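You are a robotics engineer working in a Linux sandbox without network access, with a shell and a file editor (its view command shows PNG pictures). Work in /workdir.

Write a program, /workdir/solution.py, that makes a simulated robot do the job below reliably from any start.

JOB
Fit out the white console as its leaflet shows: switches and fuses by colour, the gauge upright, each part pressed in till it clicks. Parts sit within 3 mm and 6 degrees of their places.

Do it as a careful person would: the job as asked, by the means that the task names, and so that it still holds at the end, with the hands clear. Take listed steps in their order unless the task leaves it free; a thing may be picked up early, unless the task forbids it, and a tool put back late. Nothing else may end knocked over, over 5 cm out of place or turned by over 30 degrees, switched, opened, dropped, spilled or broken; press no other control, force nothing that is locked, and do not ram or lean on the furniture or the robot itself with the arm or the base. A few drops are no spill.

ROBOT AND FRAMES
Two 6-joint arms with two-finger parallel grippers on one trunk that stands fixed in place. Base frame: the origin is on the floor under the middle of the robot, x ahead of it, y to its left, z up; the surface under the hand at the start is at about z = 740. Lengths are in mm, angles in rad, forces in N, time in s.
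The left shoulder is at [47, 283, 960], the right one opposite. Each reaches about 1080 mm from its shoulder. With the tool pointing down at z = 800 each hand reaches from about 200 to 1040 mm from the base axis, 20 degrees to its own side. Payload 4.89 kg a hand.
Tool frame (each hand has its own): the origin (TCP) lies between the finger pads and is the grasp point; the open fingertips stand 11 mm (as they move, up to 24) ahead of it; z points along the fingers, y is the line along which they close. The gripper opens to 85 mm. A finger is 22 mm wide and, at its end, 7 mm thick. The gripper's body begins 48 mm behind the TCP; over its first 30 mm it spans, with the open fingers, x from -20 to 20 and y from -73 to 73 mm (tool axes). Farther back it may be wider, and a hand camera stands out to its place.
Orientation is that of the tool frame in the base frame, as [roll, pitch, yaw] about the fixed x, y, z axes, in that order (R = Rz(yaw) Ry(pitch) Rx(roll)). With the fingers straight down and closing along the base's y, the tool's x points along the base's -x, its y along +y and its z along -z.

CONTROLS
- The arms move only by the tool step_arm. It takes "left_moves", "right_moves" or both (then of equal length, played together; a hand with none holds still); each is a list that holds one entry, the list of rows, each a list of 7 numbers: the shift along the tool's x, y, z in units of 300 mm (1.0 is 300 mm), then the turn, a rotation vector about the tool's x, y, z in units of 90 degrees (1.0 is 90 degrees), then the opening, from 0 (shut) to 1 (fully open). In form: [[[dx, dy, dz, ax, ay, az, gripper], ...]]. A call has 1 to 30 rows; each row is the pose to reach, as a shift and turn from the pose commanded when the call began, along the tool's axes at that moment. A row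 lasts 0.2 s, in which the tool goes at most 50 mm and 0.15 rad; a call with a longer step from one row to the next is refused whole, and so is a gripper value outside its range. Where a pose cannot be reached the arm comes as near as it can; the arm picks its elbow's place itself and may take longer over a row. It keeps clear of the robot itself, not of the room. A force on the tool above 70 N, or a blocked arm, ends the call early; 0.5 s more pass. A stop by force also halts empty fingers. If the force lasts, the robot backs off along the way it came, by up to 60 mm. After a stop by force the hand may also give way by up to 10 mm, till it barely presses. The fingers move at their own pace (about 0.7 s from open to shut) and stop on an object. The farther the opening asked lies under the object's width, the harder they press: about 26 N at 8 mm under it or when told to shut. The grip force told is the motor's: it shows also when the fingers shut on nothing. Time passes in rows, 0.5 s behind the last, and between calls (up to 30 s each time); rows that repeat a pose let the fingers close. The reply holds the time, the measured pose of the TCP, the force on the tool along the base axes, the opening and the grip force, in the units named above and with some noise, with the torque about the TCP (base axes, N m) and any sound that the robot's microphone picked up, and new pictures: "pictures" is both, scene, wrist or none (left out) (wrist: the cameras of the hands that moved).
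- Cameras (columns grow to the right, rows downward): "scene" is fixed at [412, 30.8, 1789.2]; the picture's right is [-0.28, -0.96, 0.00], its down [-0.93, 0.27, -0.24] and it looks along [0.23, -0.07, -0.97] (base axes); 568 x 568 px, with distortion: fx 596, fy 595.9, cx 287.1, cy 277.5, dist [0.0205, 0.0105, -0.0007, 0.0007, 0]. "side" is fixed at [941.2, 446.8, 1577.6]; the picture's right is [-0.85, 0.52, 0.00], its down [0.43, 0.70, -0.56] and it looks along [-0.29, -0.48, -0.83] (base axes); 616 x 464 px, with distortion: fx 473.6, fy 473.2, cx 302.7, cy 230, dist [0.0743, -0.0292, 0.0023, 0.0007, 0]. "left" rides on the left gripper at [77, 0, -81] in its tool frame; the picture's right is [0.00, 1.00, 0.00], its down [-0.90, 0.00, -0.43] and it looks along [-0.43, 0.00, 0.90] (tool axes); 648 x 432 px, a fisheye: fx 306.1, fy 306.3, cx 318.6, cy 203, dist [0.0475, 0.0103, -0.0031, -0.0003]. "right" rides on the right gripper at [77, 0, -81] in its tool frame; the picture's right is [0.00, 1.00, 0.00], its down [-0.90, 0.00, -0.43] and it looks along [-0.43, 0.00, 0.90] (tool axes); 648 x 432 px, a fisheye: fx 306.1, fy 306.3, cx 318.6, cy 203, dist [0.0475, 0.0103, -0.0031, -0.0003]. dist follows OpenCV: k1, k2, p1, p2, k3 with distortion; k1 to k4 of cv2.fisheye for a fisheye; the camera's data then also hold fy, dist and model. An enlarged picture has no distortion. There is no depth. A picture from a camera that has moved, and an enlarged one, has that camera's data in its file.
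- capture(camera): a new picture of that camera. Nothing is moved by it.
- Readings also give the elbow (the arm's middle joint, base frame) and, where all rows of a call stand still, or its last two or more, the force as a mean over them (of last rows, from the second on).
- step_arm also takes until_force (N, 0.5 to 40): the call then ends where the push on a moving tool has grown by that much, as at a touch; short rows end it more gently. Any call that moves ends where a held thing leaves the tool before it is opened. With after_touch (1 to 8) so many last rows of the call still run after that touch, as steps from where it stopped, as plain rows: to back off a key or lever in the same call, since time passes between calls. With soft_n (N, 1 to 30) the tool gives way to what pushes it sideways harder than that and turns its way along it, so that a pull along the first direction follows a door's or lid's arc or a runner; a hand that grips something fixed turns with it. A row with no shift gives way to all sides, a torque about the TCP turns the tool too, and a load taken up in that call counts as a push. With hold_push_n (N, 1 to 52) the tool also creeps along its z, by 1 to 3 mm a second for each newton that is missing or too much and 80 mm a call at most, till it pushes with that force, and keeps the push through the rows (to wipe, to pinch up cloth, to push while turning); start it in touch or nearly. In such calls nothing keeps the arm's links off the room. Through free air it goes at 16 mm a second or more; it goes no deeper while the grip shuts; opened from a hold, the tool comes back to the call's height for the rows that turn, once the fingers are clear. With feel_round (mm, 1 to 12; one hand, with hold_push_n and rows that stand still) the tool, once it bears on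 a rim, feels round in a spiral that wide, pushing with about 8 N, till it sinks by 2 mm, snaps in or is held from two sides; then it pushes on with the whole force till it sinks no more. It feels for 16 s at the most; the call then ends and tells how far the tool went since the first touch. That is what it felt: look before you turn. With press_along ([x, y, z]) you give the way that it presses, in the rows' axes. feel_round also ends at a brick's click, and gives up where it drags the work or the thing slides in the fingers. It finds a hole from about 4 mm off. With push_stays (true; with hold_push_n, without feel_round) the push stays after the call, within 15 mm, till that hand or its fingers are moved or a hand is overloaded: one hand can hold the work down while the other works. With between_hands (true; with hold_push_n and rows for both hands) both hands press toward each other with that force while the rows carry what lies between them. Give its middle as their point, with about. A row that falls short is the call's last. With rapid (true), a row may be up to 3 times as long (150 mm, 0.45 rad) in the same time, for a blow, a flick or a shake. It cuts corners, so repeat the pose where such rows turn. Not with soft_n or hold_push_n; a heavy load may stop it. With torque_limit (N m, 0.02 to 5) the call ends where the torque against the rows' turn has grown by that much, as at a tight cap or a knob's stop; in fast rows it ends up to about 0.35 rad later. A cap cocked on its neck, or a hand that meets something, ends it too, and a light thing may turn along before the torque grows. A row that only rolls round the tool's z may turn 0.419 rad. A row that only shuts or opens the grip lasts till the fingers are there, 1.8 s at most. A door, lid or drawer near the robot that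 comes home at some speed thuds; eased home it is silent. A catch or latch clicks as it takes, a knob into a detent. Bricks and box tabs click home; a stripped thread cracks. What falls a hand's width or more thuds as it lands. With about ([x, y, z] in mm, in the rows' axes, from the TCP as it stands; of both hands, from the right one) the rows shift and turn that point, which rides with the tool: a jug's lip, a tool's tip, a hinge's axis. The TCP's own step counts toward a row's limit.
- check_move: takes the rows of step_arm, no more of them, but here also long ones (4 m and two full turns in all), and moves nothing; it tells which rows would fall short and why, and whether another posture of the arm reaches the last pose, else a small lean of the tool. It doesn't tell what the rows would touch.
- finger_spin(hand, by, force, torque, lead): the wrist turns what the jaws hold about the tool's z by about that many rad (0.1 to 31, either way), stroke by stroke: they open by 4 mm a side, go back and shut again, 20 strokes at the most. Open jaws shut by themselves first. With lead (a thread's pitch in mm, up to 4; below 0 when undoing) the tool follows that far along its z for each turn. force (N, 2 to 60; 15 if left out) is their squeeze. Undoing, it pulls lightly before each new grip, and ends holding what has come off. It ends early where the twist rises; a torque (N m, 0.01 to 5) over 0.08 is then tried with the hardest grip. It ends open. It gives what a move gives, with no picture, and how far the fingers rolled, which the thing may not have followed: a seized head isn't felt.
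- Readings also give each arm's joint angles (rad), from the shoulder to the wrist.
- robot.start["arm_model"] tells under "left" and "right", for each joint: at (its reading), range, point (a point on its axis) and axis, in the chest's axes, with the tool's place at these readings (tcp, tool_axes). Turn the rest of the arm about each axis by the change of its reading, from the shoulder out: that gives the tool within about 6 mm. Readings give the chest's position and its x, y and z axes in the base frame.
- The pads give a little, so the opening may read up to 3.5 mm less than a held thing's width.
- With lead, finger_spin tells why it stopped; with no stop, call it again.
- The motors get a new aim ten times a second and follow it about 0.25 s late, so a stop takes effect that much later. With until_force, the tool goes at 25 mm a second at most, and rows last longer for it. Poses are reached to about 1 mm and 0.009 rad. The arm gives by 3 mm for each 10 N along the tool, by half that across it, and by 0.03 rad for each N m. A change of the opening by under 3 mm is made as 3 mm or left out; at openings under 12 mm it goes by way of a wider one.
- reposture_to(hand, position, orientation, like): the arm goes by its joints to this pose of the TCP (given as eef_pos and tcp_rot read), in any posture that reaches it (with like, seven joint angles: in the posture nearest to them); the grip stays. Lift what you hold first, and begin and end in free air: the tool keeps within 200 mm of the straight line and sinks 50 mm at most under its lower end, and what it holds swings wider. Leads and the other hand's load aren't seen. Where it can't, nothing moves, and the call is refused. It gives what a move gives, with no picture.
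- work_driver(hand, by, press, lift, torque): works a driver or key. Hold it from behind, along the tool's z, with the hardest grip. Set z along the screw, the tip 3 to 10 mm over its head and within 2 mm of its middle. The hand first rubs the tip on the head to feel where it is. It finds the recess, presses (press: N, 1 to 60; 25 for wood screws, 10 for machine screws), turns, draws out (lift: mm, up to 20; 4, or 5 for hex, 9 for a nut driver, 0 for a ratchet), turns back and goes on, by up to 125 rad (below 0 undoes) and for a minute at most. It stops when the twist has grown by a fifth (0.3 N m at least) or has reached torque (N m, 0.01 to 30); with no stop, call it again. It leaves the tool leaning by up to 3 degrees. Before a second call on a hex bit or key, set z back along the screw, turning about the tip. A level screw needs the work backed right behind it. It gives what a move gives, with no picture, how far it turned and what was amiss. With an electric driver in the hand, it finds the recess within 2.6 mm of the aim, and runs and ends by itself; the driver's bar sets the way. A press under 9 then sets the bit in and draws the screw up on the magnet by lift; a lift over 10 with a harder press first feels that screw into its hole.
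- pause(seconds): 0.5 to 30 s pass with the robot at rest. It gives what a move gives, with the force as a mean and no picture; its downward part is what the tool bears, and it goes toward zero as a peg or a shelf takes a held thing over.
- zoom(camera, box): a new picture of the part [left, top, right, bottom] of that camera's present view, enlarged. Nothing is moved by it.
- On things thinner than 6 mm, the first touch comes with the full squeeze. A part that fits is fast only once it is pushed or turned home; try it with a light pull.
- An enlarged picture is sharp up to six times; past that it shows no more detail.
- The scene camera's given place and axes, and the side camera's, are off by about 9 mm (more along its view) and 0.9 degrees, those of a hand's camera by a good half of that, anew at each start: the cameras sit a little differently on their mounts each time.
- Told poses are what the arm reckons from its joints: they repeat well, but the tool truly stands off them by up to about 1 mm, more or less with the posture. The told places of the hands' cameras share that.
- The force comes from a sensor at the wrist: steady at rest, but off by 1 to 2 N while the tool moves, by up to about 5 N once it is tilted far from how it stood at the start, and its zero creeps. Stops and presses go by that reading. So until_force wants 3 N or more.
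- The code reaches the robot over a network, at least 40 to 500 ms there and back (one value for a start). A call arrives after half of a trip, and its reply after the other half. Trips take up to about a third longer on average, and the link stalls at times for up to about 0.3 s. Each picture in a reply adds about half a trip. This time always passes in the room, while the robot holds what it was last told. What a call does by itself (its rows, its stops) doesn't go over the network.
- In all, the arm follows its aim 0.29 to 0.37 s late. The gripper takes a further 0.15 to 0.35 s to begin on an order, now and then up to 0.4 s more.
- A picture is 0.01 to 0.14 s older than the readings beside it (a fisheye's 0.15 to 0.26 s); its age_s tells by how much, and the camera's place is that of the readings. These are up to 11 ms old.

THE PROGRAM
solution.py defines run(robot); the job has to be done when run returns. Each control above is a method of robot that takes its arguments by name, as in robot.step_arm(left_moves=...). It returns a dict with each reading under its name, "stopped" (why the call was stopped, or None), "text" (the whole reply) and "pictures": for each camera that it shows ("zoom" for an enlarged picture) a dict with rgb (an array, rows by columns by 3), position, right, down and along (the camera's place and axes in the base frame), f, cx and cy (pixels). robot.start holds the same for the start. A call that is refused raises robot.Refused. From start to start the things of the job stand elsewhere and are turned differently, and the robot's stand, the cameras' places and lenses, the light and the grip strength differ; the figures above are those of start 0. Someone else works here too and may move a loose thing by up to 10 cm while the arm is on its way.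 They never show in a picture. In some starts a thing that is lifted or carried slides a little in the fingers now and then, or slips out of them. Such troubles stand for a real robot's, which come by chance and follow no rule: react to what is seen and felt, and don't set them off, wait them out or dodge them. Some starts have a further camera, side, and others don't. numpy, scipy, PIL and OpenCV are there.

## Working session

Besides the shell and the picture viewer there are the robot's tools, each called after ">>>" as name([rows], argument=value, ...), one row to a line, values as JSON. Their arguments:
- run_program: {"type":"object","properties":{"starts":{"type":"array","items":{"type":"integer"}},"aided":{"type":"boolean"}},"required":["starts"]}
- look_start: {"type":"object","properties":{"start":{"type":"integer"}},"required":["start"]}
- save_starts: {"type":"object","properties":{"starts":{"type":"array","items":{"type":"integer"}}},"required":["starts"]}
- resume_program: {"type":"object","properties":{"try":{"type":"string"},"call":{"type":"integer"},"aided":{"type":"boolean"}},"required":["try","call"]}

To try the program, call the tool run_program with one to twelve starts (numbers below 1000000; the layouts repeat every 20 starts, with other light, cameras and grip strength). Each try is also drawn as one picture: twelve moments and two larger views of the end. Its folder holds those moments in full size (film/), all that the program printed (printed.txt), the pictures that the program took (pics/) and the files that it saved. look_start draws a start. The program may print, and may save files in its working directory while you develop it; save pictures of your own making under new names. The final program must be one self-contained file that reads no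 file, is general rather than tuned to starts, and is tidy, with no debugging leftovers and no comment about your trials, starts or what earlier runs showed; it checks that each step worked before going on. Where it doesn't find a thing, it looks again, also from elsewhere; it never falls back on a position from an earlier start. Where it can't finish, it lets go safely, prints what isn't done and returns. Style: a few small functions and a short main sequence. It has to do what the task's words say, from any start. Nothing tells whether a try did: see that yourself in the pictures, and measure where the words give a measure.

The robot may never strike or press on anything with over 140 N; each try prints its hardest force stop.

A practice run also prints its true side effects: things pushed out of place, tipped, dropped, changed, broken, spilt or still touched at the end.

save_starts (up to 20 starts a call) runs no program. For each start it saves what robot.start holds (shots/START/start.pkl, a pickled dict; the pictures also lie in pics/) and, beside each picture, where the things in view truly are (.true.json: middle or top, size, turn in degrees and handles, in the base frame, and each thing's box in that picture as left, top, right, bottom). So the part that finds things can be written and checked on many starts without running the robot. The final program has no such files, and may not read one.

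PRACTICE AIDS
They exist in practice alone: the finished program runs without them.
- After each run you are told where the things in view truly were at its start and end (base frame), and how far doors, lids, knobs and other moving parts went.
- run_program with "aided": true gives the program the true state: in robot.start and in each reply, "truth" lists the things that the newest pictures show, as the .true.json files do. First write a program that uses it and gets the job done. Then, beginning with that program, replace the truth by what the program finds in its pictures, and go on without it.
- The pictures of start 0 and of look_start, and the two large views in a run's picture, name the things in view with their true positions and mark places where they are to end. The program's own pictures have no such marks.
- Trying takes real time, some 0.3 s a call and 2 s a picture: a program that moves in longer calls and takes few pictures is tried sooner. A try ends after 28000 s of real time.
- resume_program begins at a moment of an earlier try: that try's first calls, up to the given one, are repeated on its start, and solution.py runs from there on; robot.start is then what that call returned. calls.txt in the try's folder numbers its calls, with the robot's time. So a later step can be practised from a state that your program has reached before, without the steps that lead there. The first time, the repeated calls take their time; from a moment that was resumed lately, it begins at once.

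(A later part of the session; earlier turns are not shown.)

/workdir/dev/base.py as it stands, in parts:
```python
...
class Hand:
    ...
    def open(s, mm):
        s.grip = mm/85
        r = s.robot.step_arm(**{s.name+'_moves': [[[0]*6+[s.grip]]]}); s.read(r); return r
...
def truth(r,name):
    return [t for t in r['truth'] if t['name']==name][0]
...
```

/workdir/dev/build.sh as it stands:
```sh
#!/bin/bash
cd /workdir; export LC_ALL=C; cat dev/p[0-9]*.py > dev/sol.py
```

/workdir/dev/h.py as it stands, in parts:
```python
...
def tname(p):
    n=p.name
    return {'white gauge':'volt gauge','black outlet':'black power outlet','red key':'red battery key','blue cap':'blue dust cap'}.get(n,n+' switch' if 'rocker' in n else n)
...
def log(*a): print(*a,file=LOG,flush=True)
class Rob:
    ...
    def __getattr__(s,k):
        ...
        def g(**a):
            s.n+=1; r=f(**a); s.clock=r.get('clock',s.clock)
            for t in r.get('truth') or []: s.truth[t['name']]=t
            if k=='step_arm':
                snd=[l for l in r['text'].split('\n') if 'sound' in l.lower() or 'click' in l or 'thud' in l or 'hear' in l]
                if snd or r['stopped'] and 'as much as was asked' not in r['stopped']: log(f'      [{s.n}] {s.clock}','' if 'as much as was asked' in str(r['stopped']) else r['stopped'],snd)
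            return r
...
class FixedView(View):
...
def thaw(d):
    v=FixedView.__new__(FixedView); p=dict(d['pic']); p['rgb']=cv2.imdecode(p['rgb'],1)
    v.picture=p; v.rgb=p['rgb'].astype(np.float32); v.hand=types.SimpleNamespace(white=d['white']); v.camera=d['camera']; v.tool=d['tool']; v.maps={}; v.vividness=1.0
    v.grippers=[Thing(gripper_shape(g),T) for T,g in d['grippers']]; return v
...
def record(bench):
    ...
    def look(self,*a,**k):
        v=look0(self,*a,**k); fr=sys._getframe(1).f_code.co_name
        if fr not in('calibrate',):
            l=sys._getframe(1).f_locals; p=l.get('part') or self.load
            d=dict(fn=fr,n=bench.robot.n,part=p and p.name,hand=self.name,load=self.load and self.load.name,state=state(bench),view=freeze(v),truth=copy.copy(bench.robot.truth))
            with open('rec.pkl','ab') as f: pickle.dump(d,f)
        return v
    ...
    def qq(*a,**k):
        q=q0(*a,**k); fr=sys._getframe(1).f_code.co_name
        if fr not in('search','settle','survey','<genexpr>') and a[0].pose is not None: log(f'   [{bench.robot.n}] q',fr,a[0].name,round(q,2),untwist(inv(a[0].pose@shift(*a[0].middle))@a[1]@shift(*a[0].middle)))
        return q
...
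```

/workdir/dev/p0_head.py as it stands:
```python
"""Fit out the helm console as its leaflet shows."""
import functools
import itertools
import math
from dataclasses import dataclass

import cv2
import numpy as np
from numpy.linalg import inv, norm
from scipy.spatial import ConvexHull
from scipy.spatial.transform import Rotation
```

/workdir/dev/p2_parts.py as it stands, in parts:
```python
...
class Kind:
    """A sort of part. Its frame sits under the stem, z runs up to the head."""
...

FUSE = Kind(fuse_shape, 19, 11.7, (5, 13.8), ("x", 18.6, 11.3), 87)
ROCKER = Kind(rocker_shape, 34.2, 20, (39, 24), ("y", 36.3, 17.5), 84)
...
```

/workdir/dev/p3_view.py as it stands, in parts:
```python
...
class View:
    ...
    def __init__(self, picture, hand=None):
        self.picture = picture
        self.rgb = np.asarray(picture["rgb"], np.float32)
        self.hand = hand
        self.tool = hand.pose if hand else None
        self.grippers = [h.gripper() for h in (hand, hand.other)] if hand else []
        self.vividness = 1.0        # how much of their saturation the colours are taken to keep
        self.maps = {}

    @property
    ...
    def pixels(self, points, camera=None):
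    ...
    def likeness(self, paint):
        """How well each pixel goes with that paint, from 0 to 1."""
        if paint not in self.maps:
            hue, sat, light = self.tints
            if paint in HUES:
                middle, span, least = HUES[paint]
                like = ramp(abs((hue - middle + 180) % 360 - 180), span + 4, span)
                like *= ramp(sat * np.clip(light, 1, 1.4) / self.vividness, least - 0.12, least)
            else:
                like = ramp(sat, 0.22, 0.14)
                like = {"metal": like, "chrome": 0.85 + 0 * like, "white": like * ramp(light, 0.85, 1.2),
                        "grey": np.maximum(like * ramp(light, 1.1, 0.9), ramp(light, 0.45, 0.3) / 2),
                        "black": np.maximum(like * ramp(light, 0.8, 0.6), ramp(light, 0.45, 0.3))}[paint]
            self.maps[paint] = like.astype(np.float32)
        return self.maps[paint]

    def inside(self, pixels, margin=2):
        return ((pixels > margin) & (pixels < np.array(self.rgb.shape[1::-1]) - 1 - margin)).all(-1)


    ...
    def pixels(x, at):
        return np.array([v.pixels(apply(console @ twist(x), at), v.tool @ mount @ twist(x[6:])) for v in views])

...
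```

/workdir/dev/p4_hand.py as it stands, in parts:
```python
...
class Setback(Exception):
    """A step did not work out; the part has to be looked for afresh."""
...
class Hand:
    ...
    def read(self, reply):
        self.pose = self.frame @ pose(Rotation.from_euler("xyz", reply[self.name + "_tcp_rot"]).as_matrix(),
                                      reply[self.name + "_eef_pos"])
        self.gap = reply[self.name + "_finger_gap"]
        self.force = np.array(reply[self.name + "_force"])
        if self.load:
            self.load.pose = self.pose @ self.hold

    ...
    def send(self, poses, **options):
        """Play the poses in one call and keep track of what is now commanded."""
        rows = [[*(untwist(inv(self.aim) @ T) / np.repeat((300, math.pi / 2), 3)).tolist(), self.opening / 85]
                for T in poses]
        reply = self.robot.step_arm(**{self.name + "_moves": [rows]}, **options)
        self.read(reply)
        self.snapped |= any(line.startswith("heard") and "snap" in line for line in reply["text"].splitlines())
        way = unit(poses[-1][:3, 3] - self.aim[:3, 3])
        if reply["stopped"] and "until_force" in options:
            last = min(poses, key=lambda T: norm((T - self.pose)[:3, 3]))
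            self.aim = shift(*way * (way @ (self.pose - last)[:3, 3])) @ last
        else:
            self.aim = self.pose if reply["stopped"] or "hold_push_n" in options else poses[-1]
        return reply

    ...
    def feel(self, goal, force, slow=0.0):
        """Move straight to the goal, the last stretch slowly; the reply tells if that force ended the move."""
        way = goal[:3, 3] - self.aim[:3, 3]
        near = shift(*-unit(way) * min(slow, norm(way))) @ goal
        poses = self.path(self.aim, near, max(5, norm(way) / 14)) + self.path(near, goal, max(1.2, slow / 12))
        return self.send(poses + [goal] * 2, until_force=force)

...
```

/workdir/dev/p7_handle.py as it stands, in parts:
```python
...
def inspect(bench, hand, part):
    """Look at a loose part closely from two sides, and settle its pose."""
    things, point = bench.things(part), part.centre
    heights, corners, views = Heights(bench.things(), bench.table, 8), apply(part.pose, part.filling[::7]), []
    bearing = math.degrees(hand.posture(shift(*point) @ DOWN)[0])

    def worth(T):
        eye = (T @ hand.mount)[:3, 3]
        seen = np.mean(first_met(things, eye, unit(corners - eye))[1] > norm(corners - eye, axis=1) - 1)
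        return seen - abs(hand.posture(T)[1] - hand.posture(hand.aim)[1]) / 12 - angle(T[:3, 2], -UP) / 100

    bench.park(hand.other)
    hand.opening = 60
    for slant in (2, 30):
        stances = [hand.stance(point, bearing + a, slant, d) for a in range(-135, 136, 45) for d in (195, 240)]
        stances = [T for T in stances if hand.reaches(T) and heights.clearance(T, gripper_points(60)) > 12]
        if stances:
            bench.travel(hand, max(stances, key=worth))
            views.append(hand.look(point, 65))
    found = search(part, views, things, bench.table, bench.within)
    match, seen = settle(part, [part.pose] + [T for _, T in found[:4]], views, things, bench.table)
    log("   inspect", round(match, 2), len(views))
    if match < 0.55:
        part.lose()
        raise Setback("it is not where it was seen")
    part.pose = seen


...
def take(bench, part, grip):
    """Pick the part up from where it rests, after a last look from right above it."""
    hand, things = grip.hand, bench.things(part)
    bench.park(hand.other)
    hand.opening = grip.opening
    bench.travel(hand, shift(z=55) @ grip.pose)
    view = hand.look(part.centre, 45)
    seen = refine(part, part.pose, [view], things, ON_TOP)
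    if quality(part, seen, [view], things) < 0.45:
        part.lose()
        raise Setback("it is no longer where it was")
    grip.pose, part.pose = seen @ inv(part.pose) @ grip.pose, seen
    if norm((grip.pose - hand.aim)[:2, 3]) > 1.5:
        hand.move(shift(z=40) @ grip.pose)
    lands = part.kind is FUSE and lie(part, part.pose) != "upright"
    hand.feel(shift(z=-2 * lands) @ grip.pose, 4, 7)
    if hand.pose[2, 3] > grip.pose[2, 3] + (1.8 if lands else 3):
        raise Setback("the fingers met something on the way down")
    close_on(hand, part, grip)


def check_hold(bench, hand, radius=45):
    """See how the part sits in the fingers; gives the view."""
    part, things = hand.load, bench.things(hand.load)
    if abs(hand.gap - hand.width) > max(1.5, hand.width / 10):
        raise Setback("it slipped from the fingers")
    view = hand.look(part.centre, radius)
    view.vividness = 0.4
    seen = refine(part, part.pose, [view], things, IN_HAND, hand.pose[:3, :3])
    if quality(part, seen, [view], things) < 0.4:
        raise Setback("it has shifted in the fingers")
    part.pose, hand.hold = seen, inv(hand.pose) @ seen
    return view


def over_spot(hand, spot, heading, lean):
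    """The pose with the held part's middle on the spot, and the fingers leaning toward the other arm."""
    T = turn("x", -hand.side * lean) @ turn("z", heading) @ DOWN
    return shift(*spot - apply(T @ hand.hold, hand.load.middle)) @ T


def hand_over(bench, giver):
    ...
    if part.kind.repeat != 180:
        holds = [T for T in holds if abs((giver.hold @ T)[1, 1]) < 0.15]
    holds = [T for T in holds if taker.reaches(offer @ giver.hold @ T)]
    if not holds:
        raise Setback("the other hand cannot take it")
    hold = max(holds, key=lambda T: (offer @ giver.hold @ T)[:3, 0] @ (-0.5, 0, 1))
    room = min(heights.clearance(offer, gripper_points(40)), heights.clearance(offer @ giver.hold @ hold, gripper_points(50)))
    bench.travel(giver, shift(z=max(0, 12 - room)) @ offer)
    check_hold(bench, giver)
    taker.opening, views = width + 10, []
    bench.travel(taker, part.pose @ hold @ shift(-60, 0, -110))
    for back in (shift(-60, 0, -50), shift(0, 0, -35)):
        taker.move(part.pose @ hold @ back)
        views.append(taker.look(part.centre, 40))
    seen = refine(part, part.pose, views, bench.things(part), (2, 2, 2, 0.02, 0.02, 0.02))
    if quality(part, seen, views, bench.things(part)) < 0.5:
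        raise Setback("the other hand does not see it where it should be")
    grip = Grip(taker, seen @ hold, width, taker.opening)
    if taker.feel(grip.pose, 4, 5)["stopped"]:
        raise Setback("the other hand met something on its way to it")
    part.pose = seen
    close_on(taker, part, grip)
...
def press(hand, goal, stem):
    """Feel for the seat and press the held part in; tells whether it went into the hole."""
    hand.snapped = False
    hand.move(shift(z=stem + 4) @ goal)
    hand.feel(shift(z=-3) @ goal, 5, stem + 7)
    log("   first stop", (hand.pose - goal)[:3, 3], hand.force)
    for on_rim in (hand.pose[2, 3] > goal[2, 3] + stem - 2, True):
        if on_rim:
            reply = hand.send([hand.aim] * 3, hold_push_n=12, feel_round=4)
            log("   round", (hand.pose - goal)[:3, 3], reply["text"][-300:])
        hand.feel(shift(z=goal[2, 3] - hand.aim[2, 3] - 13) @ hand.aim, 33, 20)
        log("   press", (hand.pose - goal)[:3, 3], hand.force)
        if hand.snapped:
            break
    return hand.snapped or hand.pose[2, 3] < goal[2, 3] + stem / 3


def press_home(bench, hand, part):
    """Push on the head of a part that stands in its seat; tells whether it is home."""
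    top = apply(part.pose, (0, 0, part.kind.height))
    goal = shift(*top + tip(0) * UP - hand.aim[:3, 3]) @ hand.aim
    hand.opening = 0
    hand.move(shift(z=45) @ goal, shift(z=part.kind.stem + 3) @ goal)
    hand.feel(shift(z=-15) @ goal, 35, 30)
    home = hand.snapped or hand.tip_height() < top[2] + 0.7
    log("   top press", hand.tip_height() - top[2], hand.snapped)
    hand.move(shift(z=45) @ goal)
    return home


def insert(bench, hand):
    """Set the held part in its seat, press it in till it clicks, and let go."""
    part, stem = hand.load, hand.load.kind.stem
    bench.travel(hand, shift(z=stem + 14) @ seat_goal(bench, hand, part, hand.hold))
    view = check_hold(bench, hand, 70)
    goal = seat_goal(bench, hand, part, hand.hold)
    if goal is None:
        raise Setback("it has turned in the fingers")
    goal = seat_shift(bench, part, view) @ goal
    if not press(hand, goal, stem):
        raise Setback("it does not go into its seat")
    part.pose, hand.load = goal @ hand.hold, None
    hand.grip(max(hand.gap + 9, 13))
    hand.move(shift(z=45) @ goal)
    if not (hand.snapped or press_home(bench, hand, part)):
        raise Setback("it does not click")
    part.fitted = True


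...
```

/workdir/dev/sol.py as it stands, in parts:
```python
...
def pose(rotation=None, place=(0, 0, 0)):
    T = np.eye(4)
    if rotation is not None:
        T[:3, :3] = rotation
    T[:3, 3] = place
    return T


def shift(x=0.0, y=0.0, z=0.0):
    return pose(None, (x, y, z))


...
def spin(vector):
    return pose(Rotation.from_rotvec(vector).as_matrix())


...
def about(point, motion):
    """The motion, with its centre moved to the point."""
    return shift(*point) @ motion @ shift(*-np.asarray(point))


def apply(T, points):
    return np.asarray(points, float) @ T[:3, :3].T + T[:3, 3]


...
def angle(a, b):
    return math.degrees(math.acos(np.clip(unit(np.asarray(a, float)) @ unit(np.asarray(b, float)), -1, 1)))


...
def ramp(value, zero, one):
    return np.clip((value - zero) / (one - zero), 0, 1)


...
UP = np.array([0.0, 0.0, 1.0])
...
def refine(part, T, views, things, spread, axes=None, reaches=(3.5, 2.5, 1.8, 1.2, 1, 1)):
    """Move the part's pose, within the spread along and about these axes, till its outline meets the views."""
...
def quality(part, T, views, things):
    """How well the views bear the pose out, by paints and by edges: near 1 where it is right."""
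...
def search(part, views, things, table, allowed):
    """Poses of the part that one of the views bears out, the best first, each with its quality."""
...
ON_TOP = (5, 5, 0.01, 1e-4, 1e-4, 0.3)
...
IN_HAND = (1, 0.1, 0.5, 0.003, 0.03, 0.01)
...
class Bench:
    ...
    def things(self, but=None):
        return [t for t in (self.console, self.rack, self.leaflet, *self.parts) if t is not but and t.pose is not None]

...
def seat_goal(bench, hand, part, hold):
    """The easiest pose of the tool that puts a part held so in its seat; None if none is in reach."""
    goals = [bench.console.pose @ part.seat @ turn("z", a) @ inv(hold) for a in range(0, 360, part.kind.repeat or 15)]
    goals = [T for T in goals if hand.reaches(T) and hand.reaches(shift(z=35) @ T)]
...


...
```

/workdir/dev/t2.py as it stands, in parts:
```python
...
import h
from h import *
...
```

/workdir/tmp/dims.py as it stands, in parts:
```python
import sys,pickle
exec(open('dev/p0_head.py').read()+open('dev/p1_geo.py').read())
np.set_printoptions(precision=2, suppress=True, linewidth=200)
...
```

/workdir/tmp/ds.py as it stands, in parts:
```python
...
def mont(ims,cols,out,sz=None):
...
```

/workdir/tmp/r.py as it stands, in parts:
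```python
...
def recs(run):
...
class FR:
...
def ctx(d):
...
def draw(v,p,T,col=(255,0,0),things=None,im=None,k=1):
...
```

```bash
cd /workdir/tmp; python - <<'E'
from r import *
ims=[]
for d in recs('011'):
    if d['n'] in (173,177,188,192,329,409,420) or 183<d['n']<187:
        b,p,v=ctx(d)
        if d['fn']=='check_hold': v.vividness=.4
        ims+=[draw(v,p,p.pose),np.dstack([v.likeness(p.colour)*255]*3)]
        u=v.pixels(p.centre).astype(int); print(d['n'],d['fn'],np.array([t[u[1]+15,u[0]] for t in v.tints]),v.rgb[u[1]+15,u[0]])
mont(ims,6,'m.png',270)
E
```

```text
173 take [45.89  0.48  1.55] [235. 198. 106.]
177 check_hold [31.79  0.15  2.32] [233. 206. 172.]
184 inspect [149.05   0.07   1.4 ] [245. 251. 220.]
186 inspect [136.21   0.65   0.73] [ 45. 120.  58.]
188 take [131.14   0.27   1.08] [118. 153. 109.]
192 check_hold [104.2    0.02   2.52] [195. 188. 168.]
329 check_hold [120.63   0.     1.19] [212. 202. 184.]
409 check_hold [90.18  0.04  0.93] [144. 137. 120.]
420 take [70.32  0.04  0.53] [68. 65. 57.]
```

View /workdir/tmp/m.png

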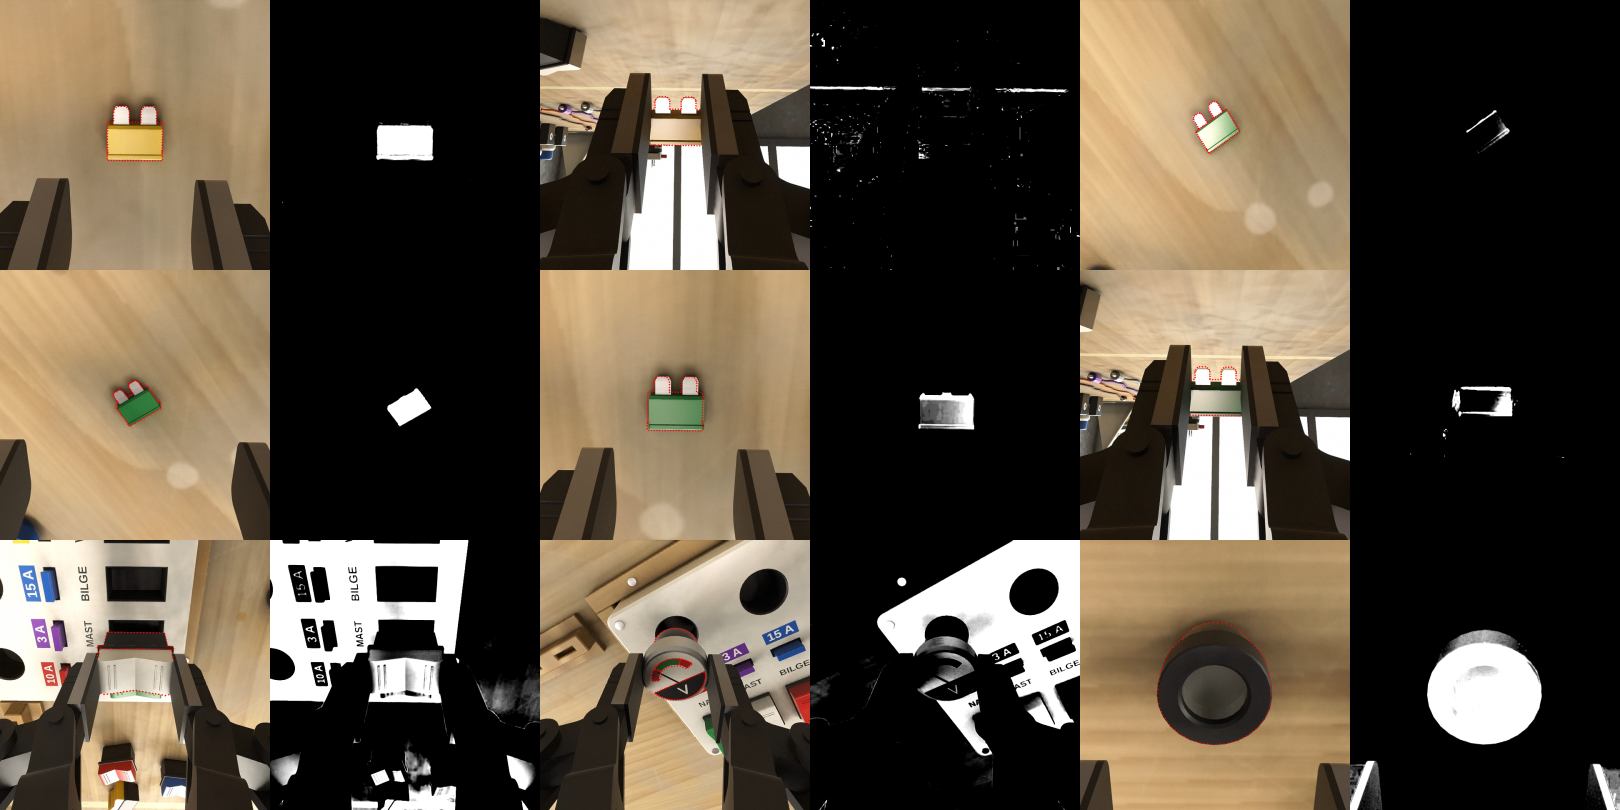

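```bash
cd /workdir; cat > tmp/ed.py <<'E'
def sub(f,a,b,n=1):
    f='/workdir/dev/'+f; s=open(f).read(); assert a in s,(f,a); open(f,'w').write(s.replace(a,b,n))
def cut(f,a,b,new):
    f='/workdir/dev/'+f; s=open(f).read(); i=s.index(a); j=s.index(b,i) if b else len(s); open(f,'w').write(s[:i]+new+s[j:])
E
cd tmp; python - <<'E'
from ed import *
sub('p3_view.py',"        self.vividness = 1.0        # how much of their saturation the colours are taken to keep\n        self.maps = {}\n","        self.maps, self.glare = {}, 0.0\n")
cut('p3_view.py',"                like = ramp(abs((hue - middle","            else:\n                like = ramp(sat, 0.22","""                tinged = ramp(abs((hue - middle + 180) % 360 - 180), span + 4, span)
                pale = np.maximum(tinged * ramp(sat, 0.08, 0.16), ramp(light, 1.0, 1.3) * ramp(sat, 0.25, 0.17))
                like = np.maximum(tinged * ramp(sat * np.clip(light, 1, 1.4), least - 0.12, least), self.glare * pale)
""")
sub('p3_view.py',"    def inside(self","""    def lenient(self):
        \"\"\"The view for checking on a known part, where a colour may be washed out by glare.\"\"\"
        view = copy.copy(self)
        view.maps, view.glare = {}, 0.7
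        return view

    def inside(self""")
sub('p0_head.py',"import functools","import copy\nimport functools")
sub('h.py',"v.vividness=1.0","v.glare=0.0")
sub('p7_handle.py',"    view = hand.look(part.centre, radius)\n    view.vividness = 0.4\n","    view = hand.look(part.centre, radius).lenient()\n")
sub('p7_handle.py',"view = hand.look(part.centre, 45)","view = hand.look(part.centre, 45).lenient()")
sub('p7_handle.py',"views.append(taker.look(part.centre, 40))","views.append(taker.look(part.centre, 40).lenient())")
sub('p7_handle.py',"found[:4]], views, things","found[:4]], [v.lenient() for v in views], things")
E
../dev/build.sh; cat > q1.py <<'E'
from r import *
rng=np.random.default_rng(0)
for run in sys.argv[1:]:
  for d in recs(run):
    if d['fn'] in('take','check_hold') and not 209<d['n']<290:
        b,p,v=ctx(d); v=v.lenient(); th=b.things(p); ax=v.tool[:3,:3]
        def go(T):
            T2=refine(p,T,[v],th,ON_TOP) if d['fn']=='take' else refine(p,T,[v],th,IN_HAND,ax)
            return round(float(quality(p,T2,[v],th)),2),round(float(norm(apply(T2,p.middle)-p.centre)),1)
        c=p.centre
        print(d['n'],d['fn'][:4],p.name[:14].ljust(14),go(p.pose),'x2.5',go(shift(*ax[:,0]*2.5)@p.pose),'x7',go(shift(*ax[:,0]*-7)@p.pose),'z3',go(shift(*ax[:,2]*3)@p.pose) if d['fn']!='take' else go(shift(*ax[:,1]*40)@p.pose),'r15',go(about(c,spin(ax[:,1 if d['fn']!='take' else 2]*.26))@p.pose))
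E
python q1.py 011
```

```text
51 take red fuse       (0.97, 0.6) x2.5 (0.97, 0.6) x7 (0.97, 0.6) z3 (0.0, 40.0) r15 (0.97, 0.6)
55 chec red fuse       (0.89, 0.3) x2.5 (0.87, 0.5) x7 (0.25, 7.3) z3 (0.88, 3.0) r15 (0.78, 0.6)
68 chec red fuse       (0.71, 0.1) x2.5 (0.68, 1.0) x7 (0.18, 7.2) z3 (0.7, 3.2) r15 (0.7, 0.2)
81 take purple fuse    (0.92, 0.1) x2.5 (0.92, 0.1) x7 (0.92, 0.1) z3 (0.0, 40.0) r15 (0.92, 0.1)
86 chec purple fuse    (0.79, 0.4) x2.5 (0.78, 0.2) x7 (0.25, 7.2) z3 (0.79, 3.3) r15 (0.74, 1.2)
99 chec purple fuse    (0.69, 0.1) x2.5 (0.61, 1.1) x7 (0.17, 7.1) z3 (0.73, 3.2) r15 (0.67, 0.3)
113 take blue fuse      (0.96, 0.4) x2.5 (0.96, 0.4) x7 (0.96, 0.4) z3 (0.0, 40.0) r15 (0.96, 0.4)
118 chec blue fuse      (0.87, 0.2) x2.5 (0.84, 0.4) x7 (0.21, 6.9) z3 (0.87, 3.0) r15 (0.76, 1.0)
132 chec blue fuse      (0.72, 0.2) x2.5 (0.64, 1.0) x7 (0.19, 7.0) z3 (0.71, 3.2) r15 (0.7, 0.3)
145 take yellow fuse    (0.99, 0.3) x2.5 (0.99, 0.3) x7 (0.99, 0.3) z3 (0.0, 40.1) r15 (0.99, 0.3)
158 take green fuse     (0.97, 0.2) x2.5 (0.97, 0.2) x7 (0.33, 4.1) z3 (0.0, 40.0) r15 (0.97, 0.2)
173 take yellow fuse    (0.9, 0.2) x2.5 (0.9, 0.2) x7 (0.9, 0.2) z3 (0.0, 40.0) r15 (0.9, 0.2)
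177 chec yellow fuse    (0.33, 1.9) x2.5 (0.32, 2.4) x7 (0.32, 4.8) z3 (0.34, 3.0) r15 (0.42, 1.0)
188 take green fuse     (0.82, 0.5) x2.5 (0.82, 0.5) x7 (0.45, 2.7) z3 (0.0, 40.0) r15 (0.82, 0.5)
192 chec green fuse     (0.57, 0.7) x2.5 (0.5, 1.3) x7 (0.46, 5.4) z3 (0.66, 3.5) r15 (0.61, 0.2)
205 chec green fuse     (0.7, 0.3) x2.5 (0.72, 0.9) x7 (0.53, 7.7) z3 (0.73, 3.1) r15 (0.69, 0.6)
295 take green rocker   (0.96, 0.1) x2.5 (0.96, 0.1) x7 (0.39, 6.8) z3 (0.0, 41.5) r15 (0.96, 0.1)
299 chec green rocker   (0.95, 0.6) x2.5 (0.96, 1.0) x7 (0.5, 7.0) z3 (0.95, 2.0) r15 (0.89, 2.2)
311 take white rocker   (0.94, 0.3) x2.5 (0.94, 0.3) x7 (0.94, 0.3) z3 (0.01, 40.7) r15 (0.94, 0.3)
316 chec white rocker   (0.83, 0.4) x2.5 (0.83, 0.2) x7 (0.38, 10.2) z3 (0.84, 2.1) r15 (0.73, 1.0)
329 chec white rocker   (0.67, 0.1) x2.5 (0.68, 0.2) x7 (0.46, 6.9) z3 (0.66, 2.6) r15 (0.52, 1.1)
342 take red rocker     (0.94, 0.3) x2.5 (0.94, 0.3) x7 (0.39, 6.5) z3 (0.0, 41.4) r15 (0.94, 0.3)
346 chec red rocker     (0.97, 0.2) x2.5 (0.96, 0.3) x7 (0.52, 7.4) z3 (0.97, 2.3) r15 (0.82, 1.3)
359 take blue rocker    (0.97, 0.4) x2.5 (0.97, 0.4) x7 (0.52, 4.5) z3 (0.0, 41.8) r15 (0.97, 0.4)
364 chec blue rocker    (0.96, 0.6) x2.5 (0.96, 0.9) x7 (0.41, 6.7) z3 (0.95, 2.0) r15 (0.75, 1.8)
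375 take yellow rocker  (0.9, 0.1) x2.5 (0.9, 0.1) x7 (0.45, 5.7) z3 (0.03, 37.4) r15 (0.9, 0.1)
379 chec yellow rocker  (0.95, 0.4) x2.5 (0.95, 0.7) x7 (0.32, 9.8) z3 (0.95, 1.8) r15 (0.79, 0.9)
393 chec yellow rocker  (0.76, 0.4) x2.5 (0.75, 0.3) x7 (0.34, 6.9) z3 (0.75, 2.7) r15 (0.62, 1.6)
404 take white gauge    (0.83, 0.6) x2.5 (0.83, 0.6) x7 (0.24, 7.5) z3 (0.0, 40.0) r15 (0.83, 0.6)
409 chec white gauge    (0.64, 0.1) x2.5 (0.64, 0.6) x7 (0.18, 7.2) z3 (0.64, 2.7) r15 (0.63, 1.3)
420 take black outlet   (0.71, 0.1) x2.5 (0.71, 0.1) x7 (0.71, 0.1) z3 (0.0, 40.0) r15 (0.7, 0.1)
424 chec black outlet   (0.92, 0.2) x2.5 (0.91, 0.6) x7 (0.92, 1.1) z3 (0.92, 2.1) r15 (0.82, 0.2)
435 take orange horn bu (0.86, 0.4) x2.5 (0.86, 0.4) x7 (0.86, 0.4) z3 (0.0, 40.0) r15 (0.86, 0.4)
439 chec orange horn bu (0.94, 0.3) x2.5 (0.94, 0.8) x7 (0.33, 5.4) z3 (0.94, 2.4) r15 (0.69, 0.2)
450 take grey battery s (0.89, 0.1) x2.5 (0.89, 0.1) x7 (0.89, 0.1) z3 (0.03, 40.7) r15 (0.89, 0.1)
454 chec grey battery s (0.86, 0.7) x2.5 (0.86, 0.9) x7 (0.52, 5.6) z3 (0.86, 2.3) r15 (0.82, 2.6)
465 take red key        (0.97, 0.4) x2.5 (0.97, 0.4) x7 (0.97, 0.4) z3 (0.0, 40.0) r15 (0.97, 0.4)
471 chec red key        (0.96, 0.1) x2.5 (0.95, 0.4) x7 (0.5, 6.4) z3 (0.95, 3.1) r15 (0.8, 1.3)
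485 chec red key        (0.92, 1.0) x2.5 (0.91, 1.3) x7 (0.82, 7.2) z3 (0.92, 3.0) r15 (0.89, 1.7)
498 take blue cap       (0.99, 0.3) x2.5 (0.99, 0.3) x7 (0.98, 0.3) z3 (0.0, 39.9) r15 (0.99, 0.3)
502 chec blue cap       (0.97, 0.4) x2.5 (0.97, 0.6) x7 (0.41, 6.7) z3 (0.97, 2.5) r15 (0.86, 0.2)
```

```bash
cd /workdir/tmp; python - <<'E'
from ed import *
cut('p7_handle.py',"def check_hold(","def over_spot",'''def check_hold(bench, hand, view):
    """See how the part sits in the fingers; tells whether the view bears that out."""
    part, things = hand.load, bench.things(hand.load)
    if abs(hand.gap - hand.width) > max(1.5, hand.width / 10):
        raise Setback("it has slipped in the fingers")
    seen = refine(part, part.pose, [view], things, IN_HAND, hand.pose[:3, :3])
    if quality(part, seen, [view], things) < 0.45:
        return False
    part.pose, hand.hold = seen, inv(hand.pose) @ seen
    return True


''')
sub('p7_handle.py',"    check_hold(bench, giver)\n","    check_hold(bench, giver, giver.look(part.centre, 45).lenient())\n")
sub('p7_handle.py',"""    view = check_hold(bench, hand, 70)
    goal = seat_goal(bench, hand, part, hand.hold)
    if goal is None:
        raise Setback("it has turned in the fingers")
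""","""    view = hand.look(part.centre, 70).lenient()
    goal = seat_goal(bench, hand, part, hand.hold) if check_hold(bench, hand, view) else None
    if goal is None:
        raise Setback("it has shifted in the fingers")
""")
cut('p7_handle.py',"    for on_rim in","def press_home",'''    for on_rim in (hand.pose[2, 3] > goal[2, 3] + stem - 1.2, True):
        if on_rim:
            reply = hand.send([hand.aim] * 3, hold_push_n=12, feel_round=4)
            log("   round", (hand.pose - goal)[:3, 3], reply["stopped"])
            if hand.pose[2, 3] > goal[2, 3] + stem - 2:
                return False
        hand.feel(shift(z=goal[2, 3] - hand.aim[2, 3] - 13) @ hand.aim, 35, 20)
        log("   press", (hand.pose - goal)[:3, 3], hand.force)
        if hand.snapped:
            break
    return hand.snapped or hand.pose[2, 3] < goal[2, 3] + stem / 3


''')
sub('p4_hand.py',"""        self.snapped |= any(line.startswith("heard") and "snap" in line for line in reply["text"].splitlines())
""","""        self.snapped |= any(line.startswith("heard") and "snap" in line for line in reply["text"].splitlines())
""")
sub('p2_parts.py','Kind(fuse_shape, 19, 11.7,','Kind(fuse_shape, 19, 11.8,')
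sub('h.py',"""            with open('rec.pkl'""","""            t=p and bench.robot.truth.get(tname(p))
            if t and fr in('insert','hand_over') and self.load:
                e=(np.array(t['centre'])-p.centre)@self.pose[:3,:3]; a=t['tilt']-angle(p.pose[:3,2],UP)
                if norm(e)>2 or abs(a)>2.5: log('   OFF',fr,'tool xyz',e,'tilt',round(a,1))
            with open('rec.pkl'""")
sub('h.py',"and a[0].pose is not None: log(","and a[0].pose is not None and (q<.6 or norm(apply(a[1],a[0].middle)-a[0].centre)>1.2): log(")
sub('h.py',"snd=[l for l in r['text'].split('\\n') if 'sound' in l.lower() or 'click' in l or 'thud' in l or 'hear' in l]","snd=[l for l in r['text'].split('\\n') if l.startswith('heard') and l!='heard: snap']")
sub('p7_handle.py','''log("   press", (hand.pose - goal)[:3, 3], hand.force)''','''log("   press", (hand.pose - goal)[:3, 3], hand.force, hand.snapped)''')
E
cd ..; dev/build.sh; cp dev/t2.py solution.py
```

```text
(no output)
```

>>> run_program(starts=[21,35,38], aided=true)

```text
start 21: the program ran to its end; ended at 1149 s after 487 calls; force stops 0; side effects: none; picture: runs/012_start21/film.png
truly, at the start (base frame, mm): green rocker switch middle [595.0, 156.0, 752.0], turned 172.0 degrees; white rocker switch middle [402.0, 8.0, 752.0], turned -77.0 degrees; red rocker switch middle [544.0, 284.0, 752.0], turned -147.0 degrees; blue rocker switch middle [426.0, 80.0, 752.0], turned -11.0 degrees; yellow rocker switch middle [389.0, 214.0, 752.0], turned 146.0 degrees; red fuse middle [613.0, 272.0, 742.0], turned -100.0 degrees; purple fuse middle [756.0, 175.0, 742.0], turned -147.0 degrees; blue fuse middle [764.0, 250.0, 742.0], turned -180.0 degrees; yellow fuse middle [796.0, 331.0,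 742.0], turned 94.0 degrees; green fuse middle [676.0, 220.0, 745.0], turned 135.0 degrees; volt gauge middle [767.0, -274.0, 755.0], turned -13.0 degrees; black power outlet middle [388.0, -287.0, 756.0], turned -96.0 degrees; blue dust cap middle [449.0, -278.0, 750.0], turned -52.0 degrees; orange horn button middle [394.0, -72.0, 757.0], turned 1.0 degrees; grey battery switch middle [783.0, -357.0, 763.0], turned -57.0 degrees; red battery key middle [528.0, -213.0, 748.0], turned 147.0 degrees
truly, at the end (base frame, mm): green rocker switch middle [585.0, 83.0, 777.0], turned -90.0 degrees; white rocker switch middle [585.0, 46.0, 777.0], turned 90.0 degrees; red rocker switch middle [585.0, 9.0, 777.0], turned -90.0 degrees; blue rocker switch middle [585.0, -28.0, 777.0], turned -90.0 degrees; yellow rocker switch middle [585.0, -65.0, 777.0], turned -90.0 degrees; red fuse middle [640.0, 83.0, 779.0], turned 90.0 degrees; purple fuse middle [640.0, 47.0, 779.0], turned 91.0 degrees; blue fuse middle [640.0, 10.0, 779.0], turned 90.0 degrees; yellow fuse middle [640.0, -28.0, 779.0], turned 90.0 degrees; green fuse middle [640.0, -64.0, 779.0], turned 90.0 degrees; volt gauge middle [688.0, 75.0, 776.0], turned -90.0 degrees; black power outlet middle [688.0, 10.0, 776.0], turned -60.0 degrees; blue dust cap middle [688.0, 10.0, 794.0], turned -22.0 degrees; orange horn button middle [688.0, -55.0, 778.0], turned -17.0 degrees; grey battery switch middle [624.0, -118.0, 782.0], turned -44.0 degrees; red battery key middle [624.0, -118.0, 810.0], turned 90.0 degrees
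green fuse: the fingers stopped at 0.0 mm instead of 13.1 mm
All parts are fitted.
640

start 35: the program ran to its end; ended at 1696 s after 715 calls; force stops 0; side effects: none; picture: runs/012_start35/film.png
truly, at the start (base frame, mm): green rocker switch middle [744.0, 333.0, 752.0], turned 30.0 degrees; white rocker switch middle [555.0, 278.0, 752.0], turned 30.0 degrees; red rocker switch middle [610.0, 403.0, 752.0], turned -149.0 degrees; blue rocker switch middle [706.0, 431.0, 752.0], turned 65.0 degrees; yellow rocker switch middle [566.0, 492.0, 752.0], turned -12.0 degrees; red fuse middle [943.0, 382.0, 742.0], turned 79.0 degrees; purple fuse middle [827.0, 292.0, 742.0], turned -89.0 degrees; blue fuse middle [989.0, 377.0, 742.0], turned -110.0 degrees; yellow fuse middle [906.0, 459.0, 742.0], turned -48.0 degrees; green fuse middle [872.0, 346.0, 742.0], turned -111.0 degrees; volt gauge middle [684.0, -72.0, 755.0], turned -146.0 degrees; black power outlet middle [886.0, 38.0, 756.0], turned 149.0 degrees; blue dust cap middle [896.0, -132.0, 750.0], turned -6.0 degrees; orange horn button middle [590.0, 174.0, 757.0], turned -31.0 degrees; grey battery switch middle [824.0, -119.0, 763.0], turned -9.0 degrees; red battery key middle [751.0, -80.0, 748.0], turned 21.0 degrees
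truly, at the end (base frame, mm): green rocker switch middle [684.0, 233.0, 777.0], turned -90.0 degrees; white rocker switch middle [478.0, 6.0, 757.0], turned -147.0 degrees; red rocker switch middle [685.0, 159.0, 777.0], turned -90.0 degrees; blue rocker switch middle [685.0, 122.0, 777.0], turned -90.0 degrees; yellow rocker switch middle [460.0, -67.0, 760.0], turned 179.0 degrees; red fuse middle [739.0, 234.0, 779.0], turned 90.0 degrees; purple fuse middle [827.0, 292.0, 742.0], turned -89.0 degrees; blue fuse middle [989.0, 377.0, 742.0], turned -110.0 degrees; yellow fuse middle [740.0, 123.0, 779.0], turned 90.0 degrees; green fuse middle [740.0, 86.0, 779.0], turned 90.0 degrees; volt gauge middle [787.0, 225.0, 776.0], turned -90.0 degrees; black power outlet middle [788.0, 160.0, 776.0], turned 156.0 degrees; blue dust cap middle [788.0, 160.0, 794.0], turned -7.0 degrees; orange horn button middle [788.0, 95.0, 778.0], turned -51.0 degrees; grey battery switch middle [724.0, 33.0, 782.0], turned 3.0 degrees; red battery key middle [724.0, 33.0, 810.0], turned 90.0 degrees
blue fuse: the fingers have no room round it
purple fuse: the fingers have no room round it
blue fuse: the fingers have no room round it
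purple fuse: the fingers have no room round it
blue fuse: the fingers have no room round it
purple fuse: the fingers have no room round it
blue fuse: the fingers have no room round it
purple fuse: the fingers have no room round it
blue fuse: the fingers have no room round it
purple fuse: the fingers have no room round it
blue fuse: the fingers have no room round it
purple fuse: the fingers have no room round it
blue fuse: the fingers have no room round it
white rocker: it has shifted in the fingers
yellow rocker: stopped in row 4 (right hand): the held thing left the tool; the commanded pose is now the measured one
white rocker: it has shifted in the fingers
white rocker: it has shifted in the fingers
yellow rocker: it is not where it was seen
white rocker: it has shifted in the fingers
yellow rocker: it is no longer where it was
white rocker: it has shifted in the fingers
yellow rocker: it is no longer where it was
white rocker: it has shifted in the fingers
yellow rocker: it is no longer where it was
white rocker: stopped in row 5 (right hand): the held thing left the tool; the commanded pose is now the measured one
yellow rocker: it is no longer where it was
Not done: purple fuse, blue fuse, white rocker, yellow rocker
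835

start 38: the program ran to its end; ended at 1098 s after 489 calls; force stops 0; side effects: none; picture: runs/012_start38/film.png
truly, at the start (base frame, mm): green rocker switch middle [734.0, 191.0, 752.0], turned 157.0 degrees; white rocker switch middle [581.0, 141.0, 752.0], turned 71.0 degrees; red rocker switch middle [733.0, 298.0, 752.0], turned -88.0 degrees; blue rocker switch middle [624.0, 214.0, 757.0], turned -72.0 degrees; yellow rocker switch middle [674.0, 303.0, 752.0], turned -95.0 degrees; red fuse middle [810.0, 295.0, 762.0], turned -90.0 degrees; purple fuse middle [847.0, 85.0, 749.0], turned 86.0 degrees; blue fuse middle [769.0, 257.0, 742.0], turned 96.0 degrees; yellow fuse middle [783.0, 312.0, 745.0], turned -89.0 degrees; green fuse middle [911.0, 210.0, 742.0], turned 26.0 degrees; volt gauge middle [810.0, -239.0, 755.0], turned -94.0 degrees; black power outlet middle [873.0, -348.0, 756.0], turned -16.0 degrees; blue dust cap middle [765.0, -389.0, 750.0], turned -95.0 degrees; orange horn button middle [724.0, -224.0, 757.0], turned -151.0 degrees; grey battery switch middle [790.0, -320.0, 763.0], turned 14.0 degrees; red battery key middle [594.0, -219.0, 748.0], turned -166.0 degrees
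truly, at the end (base frame, mm): green rocker switch middle [685.0, 85.0, 777.0], turned -90.0 degrees; white rocker switch middle [685.0, 48.0, 777.0], turned -90.0 degrees; red rocker switch middle [685.0, 11.0, 777.0], turned -90.0 degrees; blue rocker switch middle [685.0, -26.0, 777.0], turned -90.0 degrees; yellow rocker switch middle [685.0, -63.0, 777.0], turned -90.0 degrees; red fuse middle [740.0, 85.0, 779.0], turned 90.0 degrees; purple fuse middle [854.0, 109.0, 742.0], turned -43.0 degrees; blue fuse middle [740.0, 11.0, 779.0], turned 90.0 degrees; yellow fuse middle [740.0, -27.0, 779.0], turned 90.0 degrees; green fuse middle [740.0, -63.0, 779.0], turned 90.0 degrees; volt gauge middle [788.0, 75.0, 776.0], turned -90.0 degrees; black power outlet middle [788.0, 10.0, 776.0], turned 4.0 degrees; blue dust cap middle [788.0, 10.0, 794.0], turned -68.0 degrees; orange horn button middle [788.0, -55.0, 778.0], turned -134.0 degrees; grey battery switch middle [723.0, -117.0, 782.0], turned 30.0 degrees; red battery key middle [723.0, -117.0, 810.0], turned 90.0 degrees
purple fuse: stopped in row 5 (left hand): the held thing left the tool; the commanded pose is now the measured one
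purple fuse: the fingers have no room round it
purple fuse: the fingers have no room round it
purple fuse: the fingers have no room round it
purple fuse: the fingers have no room round it
purple fuse: the fingers have no room round it
purple fuse: the fingers have no room round it
Not done: purple fuse
609
```

```bash
cd /workdir; ls runs | tail -3
```

```text
012_start21
012_start35
012_start38
```

```bash
cd /workdir; cat > tmp/lg.py <<'E'
import sys,glob,re
for f in sorted(glob.glob(f'/workdir/runs/{sys.argv[1]}*/log.txt')):
    print('==',f.split('/')[-2]); blocks=re.split(r'\n(?=\[\d+\] t=)',open(f).read()); last=None
    if 'missing []' not in blocks[0]: print(blocks[0])
    for b in blocks[1:]:
        L=b.split('\n'); q=re.search(r'inspect ([\d.]+)',b)
        odd=re.search('SETBACK|OFF|round|relocate|Trace|top press|heard|stopped',b) or len(sys.argv)>2 and (' q ' in b or q and float(q[1])<.75)
        key=re.sub(r'[\d.\-\s]+','',b)
        if odd and key!=last:
            print(re.sub(r'array|; the commanded.*| +(?= )','',b)[:900].rstrip())
        last=key if odd else None
E
python tmp/lg.py 012 | cut -c1-140 | head -190
```

```text
== 012_start21
[173] t=417.2 green fuse ('lying', ([677.43, 220.53, 742.55]))
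 inspect 0.9 2
 relocate green fuse lying left 13.09517783971101 1.012739882870215
 SETBACK 183 the fingers stopped at 0.0 mm instead of 13.1 mm
[217] t=512.6 green rocker ('lying', ([596.09, 155.28, 752.32]))
 inspect 0.89 2
 relocate green rocker lying left 34.36364552800494 11.333101326050636
== 012_start35
[45] t=104.2 red fuse ('lying', ([942.93, 382.36, 741.95]))
 inspect 0.96 2
 relocate red fuse lying left 19.00000052788397 9.540695226752039
[57] t=164.0 purple fuse ('lying', ([827.05, 292.26, 741.95]))
 inspect 0.86 2
 inspect 0.97 2
 relocate green fuse lying left 19.000000105074612 11.322253744872157
[73] t=202.5 blue fuse ('lying', ([988.97, 376.74, 741.95]))
 inspect 0.97 2
 SETBACK 77 the fingers have no room round it
[170] t=423.0 purple fuse ('lying', ([827.17, 292.25, 741.95]))
 inspect 0.91 2
 SETBACK 174 the fingers have no room round it
[178] t=439.3 blue fuse ('lying', ([988.76, 376.42, 741.96]))
 inspect 0.97 2
 SETBACK 182 the fingers have no room round it
[186] t=459.7 purple fuse ('lying', ([827.05, 291.68, 741.95]))
 inspect 0.83 2
 SETBACK 190 the fingers have no room round it
[194] t=477.3 blue fuse ('lying', ([988.95, 376.37, 741.95]))
 inspect 0.97 2
 SETBACK 198 the fingers have no room round it
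[202] t=496.3 purple fuse ('lying', ([827.06, 292.35, 741.95]))
 inspect 0.84 2
 SETBACK 206 the fingers have no room round it
[209] t=511.4 blue fuse ('lying', ([988.79, 376.23, 741.96]))
 inspect 0.97 2
 SETBACK 213 the fingers have no room round it
[216] t=529.1 purple fuse ('lying', ([827.19, 291.98, 741.95]))
 inspect 0.88 2
 SETBACK 220 the fingers have no room round it
[224] t=545.9 blue fuse ('lying', ([988.85, 376.23, 741.96]))
 inspect 0.97 2
 SETBACK 229 the fingers have no room round it
[232] t=564.8 purple fuse ('lying', ([827.07, 292.18, 741.95]))
 inspect 0.9 2
 SETBACK 236 the fingers have no room round it
[239] t=580.0 blue fuse ('lying', ([988.75, 376.34, 741.96]))
 inspect 0.97 2
 SETBACK 243 the fingers have no room round it
[246] t=597.8 purple fuse ('lying', ([826.8 , 291.84, 741.95]))
 inspect 0.86 2
 SETBACK 250 the fingers have no room round it
[254] t=615.1 blue fuse ('lying', ([988.75, 376.25, 741.96]))
 inspect 0.96 2
 SETBACK 258 the fingers have no room round it
[289] t=701.2 white rocker ('lying', ([554.4 , 278.22, 751.72]))
 inspect 0.89 2
 [314] q check_hold white rocker 0.41 [-0.53 0.01 -0.58 0. -0.01 -0. ]
 SETBACK 314 it has shifted in the fingers
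 [316] 770.2 stopped in row 5 (right hand): the held thing left the tool
[381] t=925.4 yellow rocker ('lying', ([565.58, 492.09, 751.72]))
 inspect 0.97 2
 [406] 988.4 stopped in row 4 (right hand): the held thing left the tool
 SETBACK 406 stopped in row 4 (right hand): the held thing left the tool
[412] t=1007.2 white rocker ('upright', ([479.03, 3.24, 767.95]))
 inspect 0.81 2
 [422] q check_hold white rocker 0.41 [ 0.2 0.03 -0.01 0. -0. -0. ]
 SETBACK 422 it has shifted in the fingers
[427] t=1046.5 yellow rocker ('upright', ([479.05, 124.25, 752. ]))
 inspect 0.87 2
 relocate yellow rocker upset left 23.80000000000016 8.637397971811502
[440] t=1077.8 white rocker ('upright', ([528.22, -5.78, 757.2 ]))
 inspect 0.79 2
 [452] q check_hold white rocker 0.42 [ 0.19 0.02 0.04 0. 0. -0. ]
 SETBACK 452 it has shifted in the fingers
[457] t=1121.1 yellow rocker ('upset', ([458.84, -85.72, 795.04]))
 inspect 0.53 2
 SETBACK 461 it is not where it was seen
[465] t=1137.0 white rocker ('upright', ([529.02, 3.96, 757.1 ]))
 inspect 0.79 2
 [475] q check_hold white rocker 0.44 [ 0.49 0.02 -0.02 0. -0. -0. ]
 SETBACK 475 it has shifted in the fingers
[480] t=1174.2 yellow rocker False
 inspect 0.72 2
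 relocate yellow rocker upset right 20.138504668442067 7.870206831816783
 [492] q take yellow rocker 0.38 [-0.46 -0.01 0.05 0. -0.01 -0. ]
 SETBACK 492 it is no longer where it was
[496] t=1204.2 white rocker ('upright', ([478.64, 3.86, 757.2 ]))
 inspect 0.8 2
 [507] q check_hold white rocker 0.41 [ 0.22 0.03 0.02 0. -0. -0. ]
 SETBACK 507 it has shifted in the fingers
[513] t=1244.1 yellow rocker False
 inspect 0.71 2
 relocate yellow rocker upset right 20.138495549364276 7.872450073315009
 [526] q take yellow rocker 0.38 [ 0.08 0.08 -0.54 0. -0.02 -0. ]
 SETBACK 526 it is no longer where it was
[529] t=1273.0 white rocker ('upright', ([478.56, 4.06, 757.1 ]))
 inspect 0.79 2
 [539] q check_hold white rocker 0.4 [ 0.22 0.03 0. 0. -0. -0. ]
 SETBACK 539 it has shifted in the fingers
[545] t=1311.6 yellow rocker False
 inspect 0.7 2
 relocate yellow rocker upset right 20.13851402908077 7.87206006359187
 [557] q take yellow rocker 0.39 [-0.12 -0.01 0.07 0. -0.01 -0. ]
 SETBACK 557 it is no longer where it was
[560] t=1341.0 white rocker ('upright', ([478.57, 4.26, 756.9 ]))
 inspect 0.8 2
 [569] 1360.9 stopped in row 5 (right hand): the held thing left the tool
 SETBACK 569 stopped in row 5 (right hand): the held thing left the tool
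[572] t=1367.9 yellow rocker False
 inspect 0.71 2
 relocate yellow rocker upset right 20.138478295765577 7.870104839703665
 [584] q take yellow rocker 0.39 [-0. 0.02 -0.11 0. -0.02 -0. ]
 SETBACK 584 it is no longer where it was
[649] t=1542.8 red key ('lying', ([750.36, -79.8 , 748.21]))
 inspect 0.98 2
 OFF hand_over tool xyz [ 0.63 -0.01 0.11] tilt -5.6
 first stop [-0.34 0.3 0.46] [-0.3 0.9 -1. ]
 press [-0.34 0.3 0.46] [-6.1 3.2 23.8] True
[678] t=1609.2 blue cap ('upright', ([ 894.96, -132.33, 749.55]))
 inspect 0.99 2
 relocate blue cap upright right 27.41114020701181 11.01269760601734
== 012_start38
[62] t=164.4 purple fuse ('upset', ([847.75, 85.23, 750.1 ]))
 inspect 0.67 2
 relocate purple fuse upset left 1.6666709776745114 7.7211627927978554
 [71] 181.9 stopped in row 5 (left hand): the held thing left the tool
 SETBACK 71 stopped in row 5 (left hand): the held thing left the tool
[75] t=190.7 blue fuse ('lying', ([768. , 256.69, 742.75]))
 inspect 0.98 2
 relocate blue fuse lying left 19.000001112136214 11.866738475532971
[88] t=220.9 yellow fuse ('lying', ([781.91, 313.37, 742.75]))
 inspect 0.94 2
 relocate yellow fuse lying left 19.002165660829938 11.443217830614136
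[131] t=312.5 purple fuse False
 inspect 0.96 2
 SETBACK 143 the fingers have no room round it
[206] t=464.3 purple fuse ('lying', ([854.21, 108.4 , 742.75]))
 inspect 0.96 2
 SETBACK 210 the fingers have no room round it
[394] t=894.7 black outlet ('upright', ([ 873.15, -347.98, 756.65]))
 inspect 0.92 2
 first stop [0.25 0.25 1.24] [-0.1 -0.2 0.8]
 press [ 1.45 0.25 -3.46] [ 0.5 -1.1 17.4] True
 [409] 928.9 None ['heard: pop']
[468] t=1051.0 blue cap ('upright', ([ 765.09, -388.59, 750.35]))
 inspect 0.99 2
 first stop [0.43 0.16 2.5 ] [-0.3 0.1 1.8]
 [483] 1086.1 None ['heard: snap, snap']
 press [-0.17 -0.04 -0.4 ] [-5.9 -2.9 25.6] True
```

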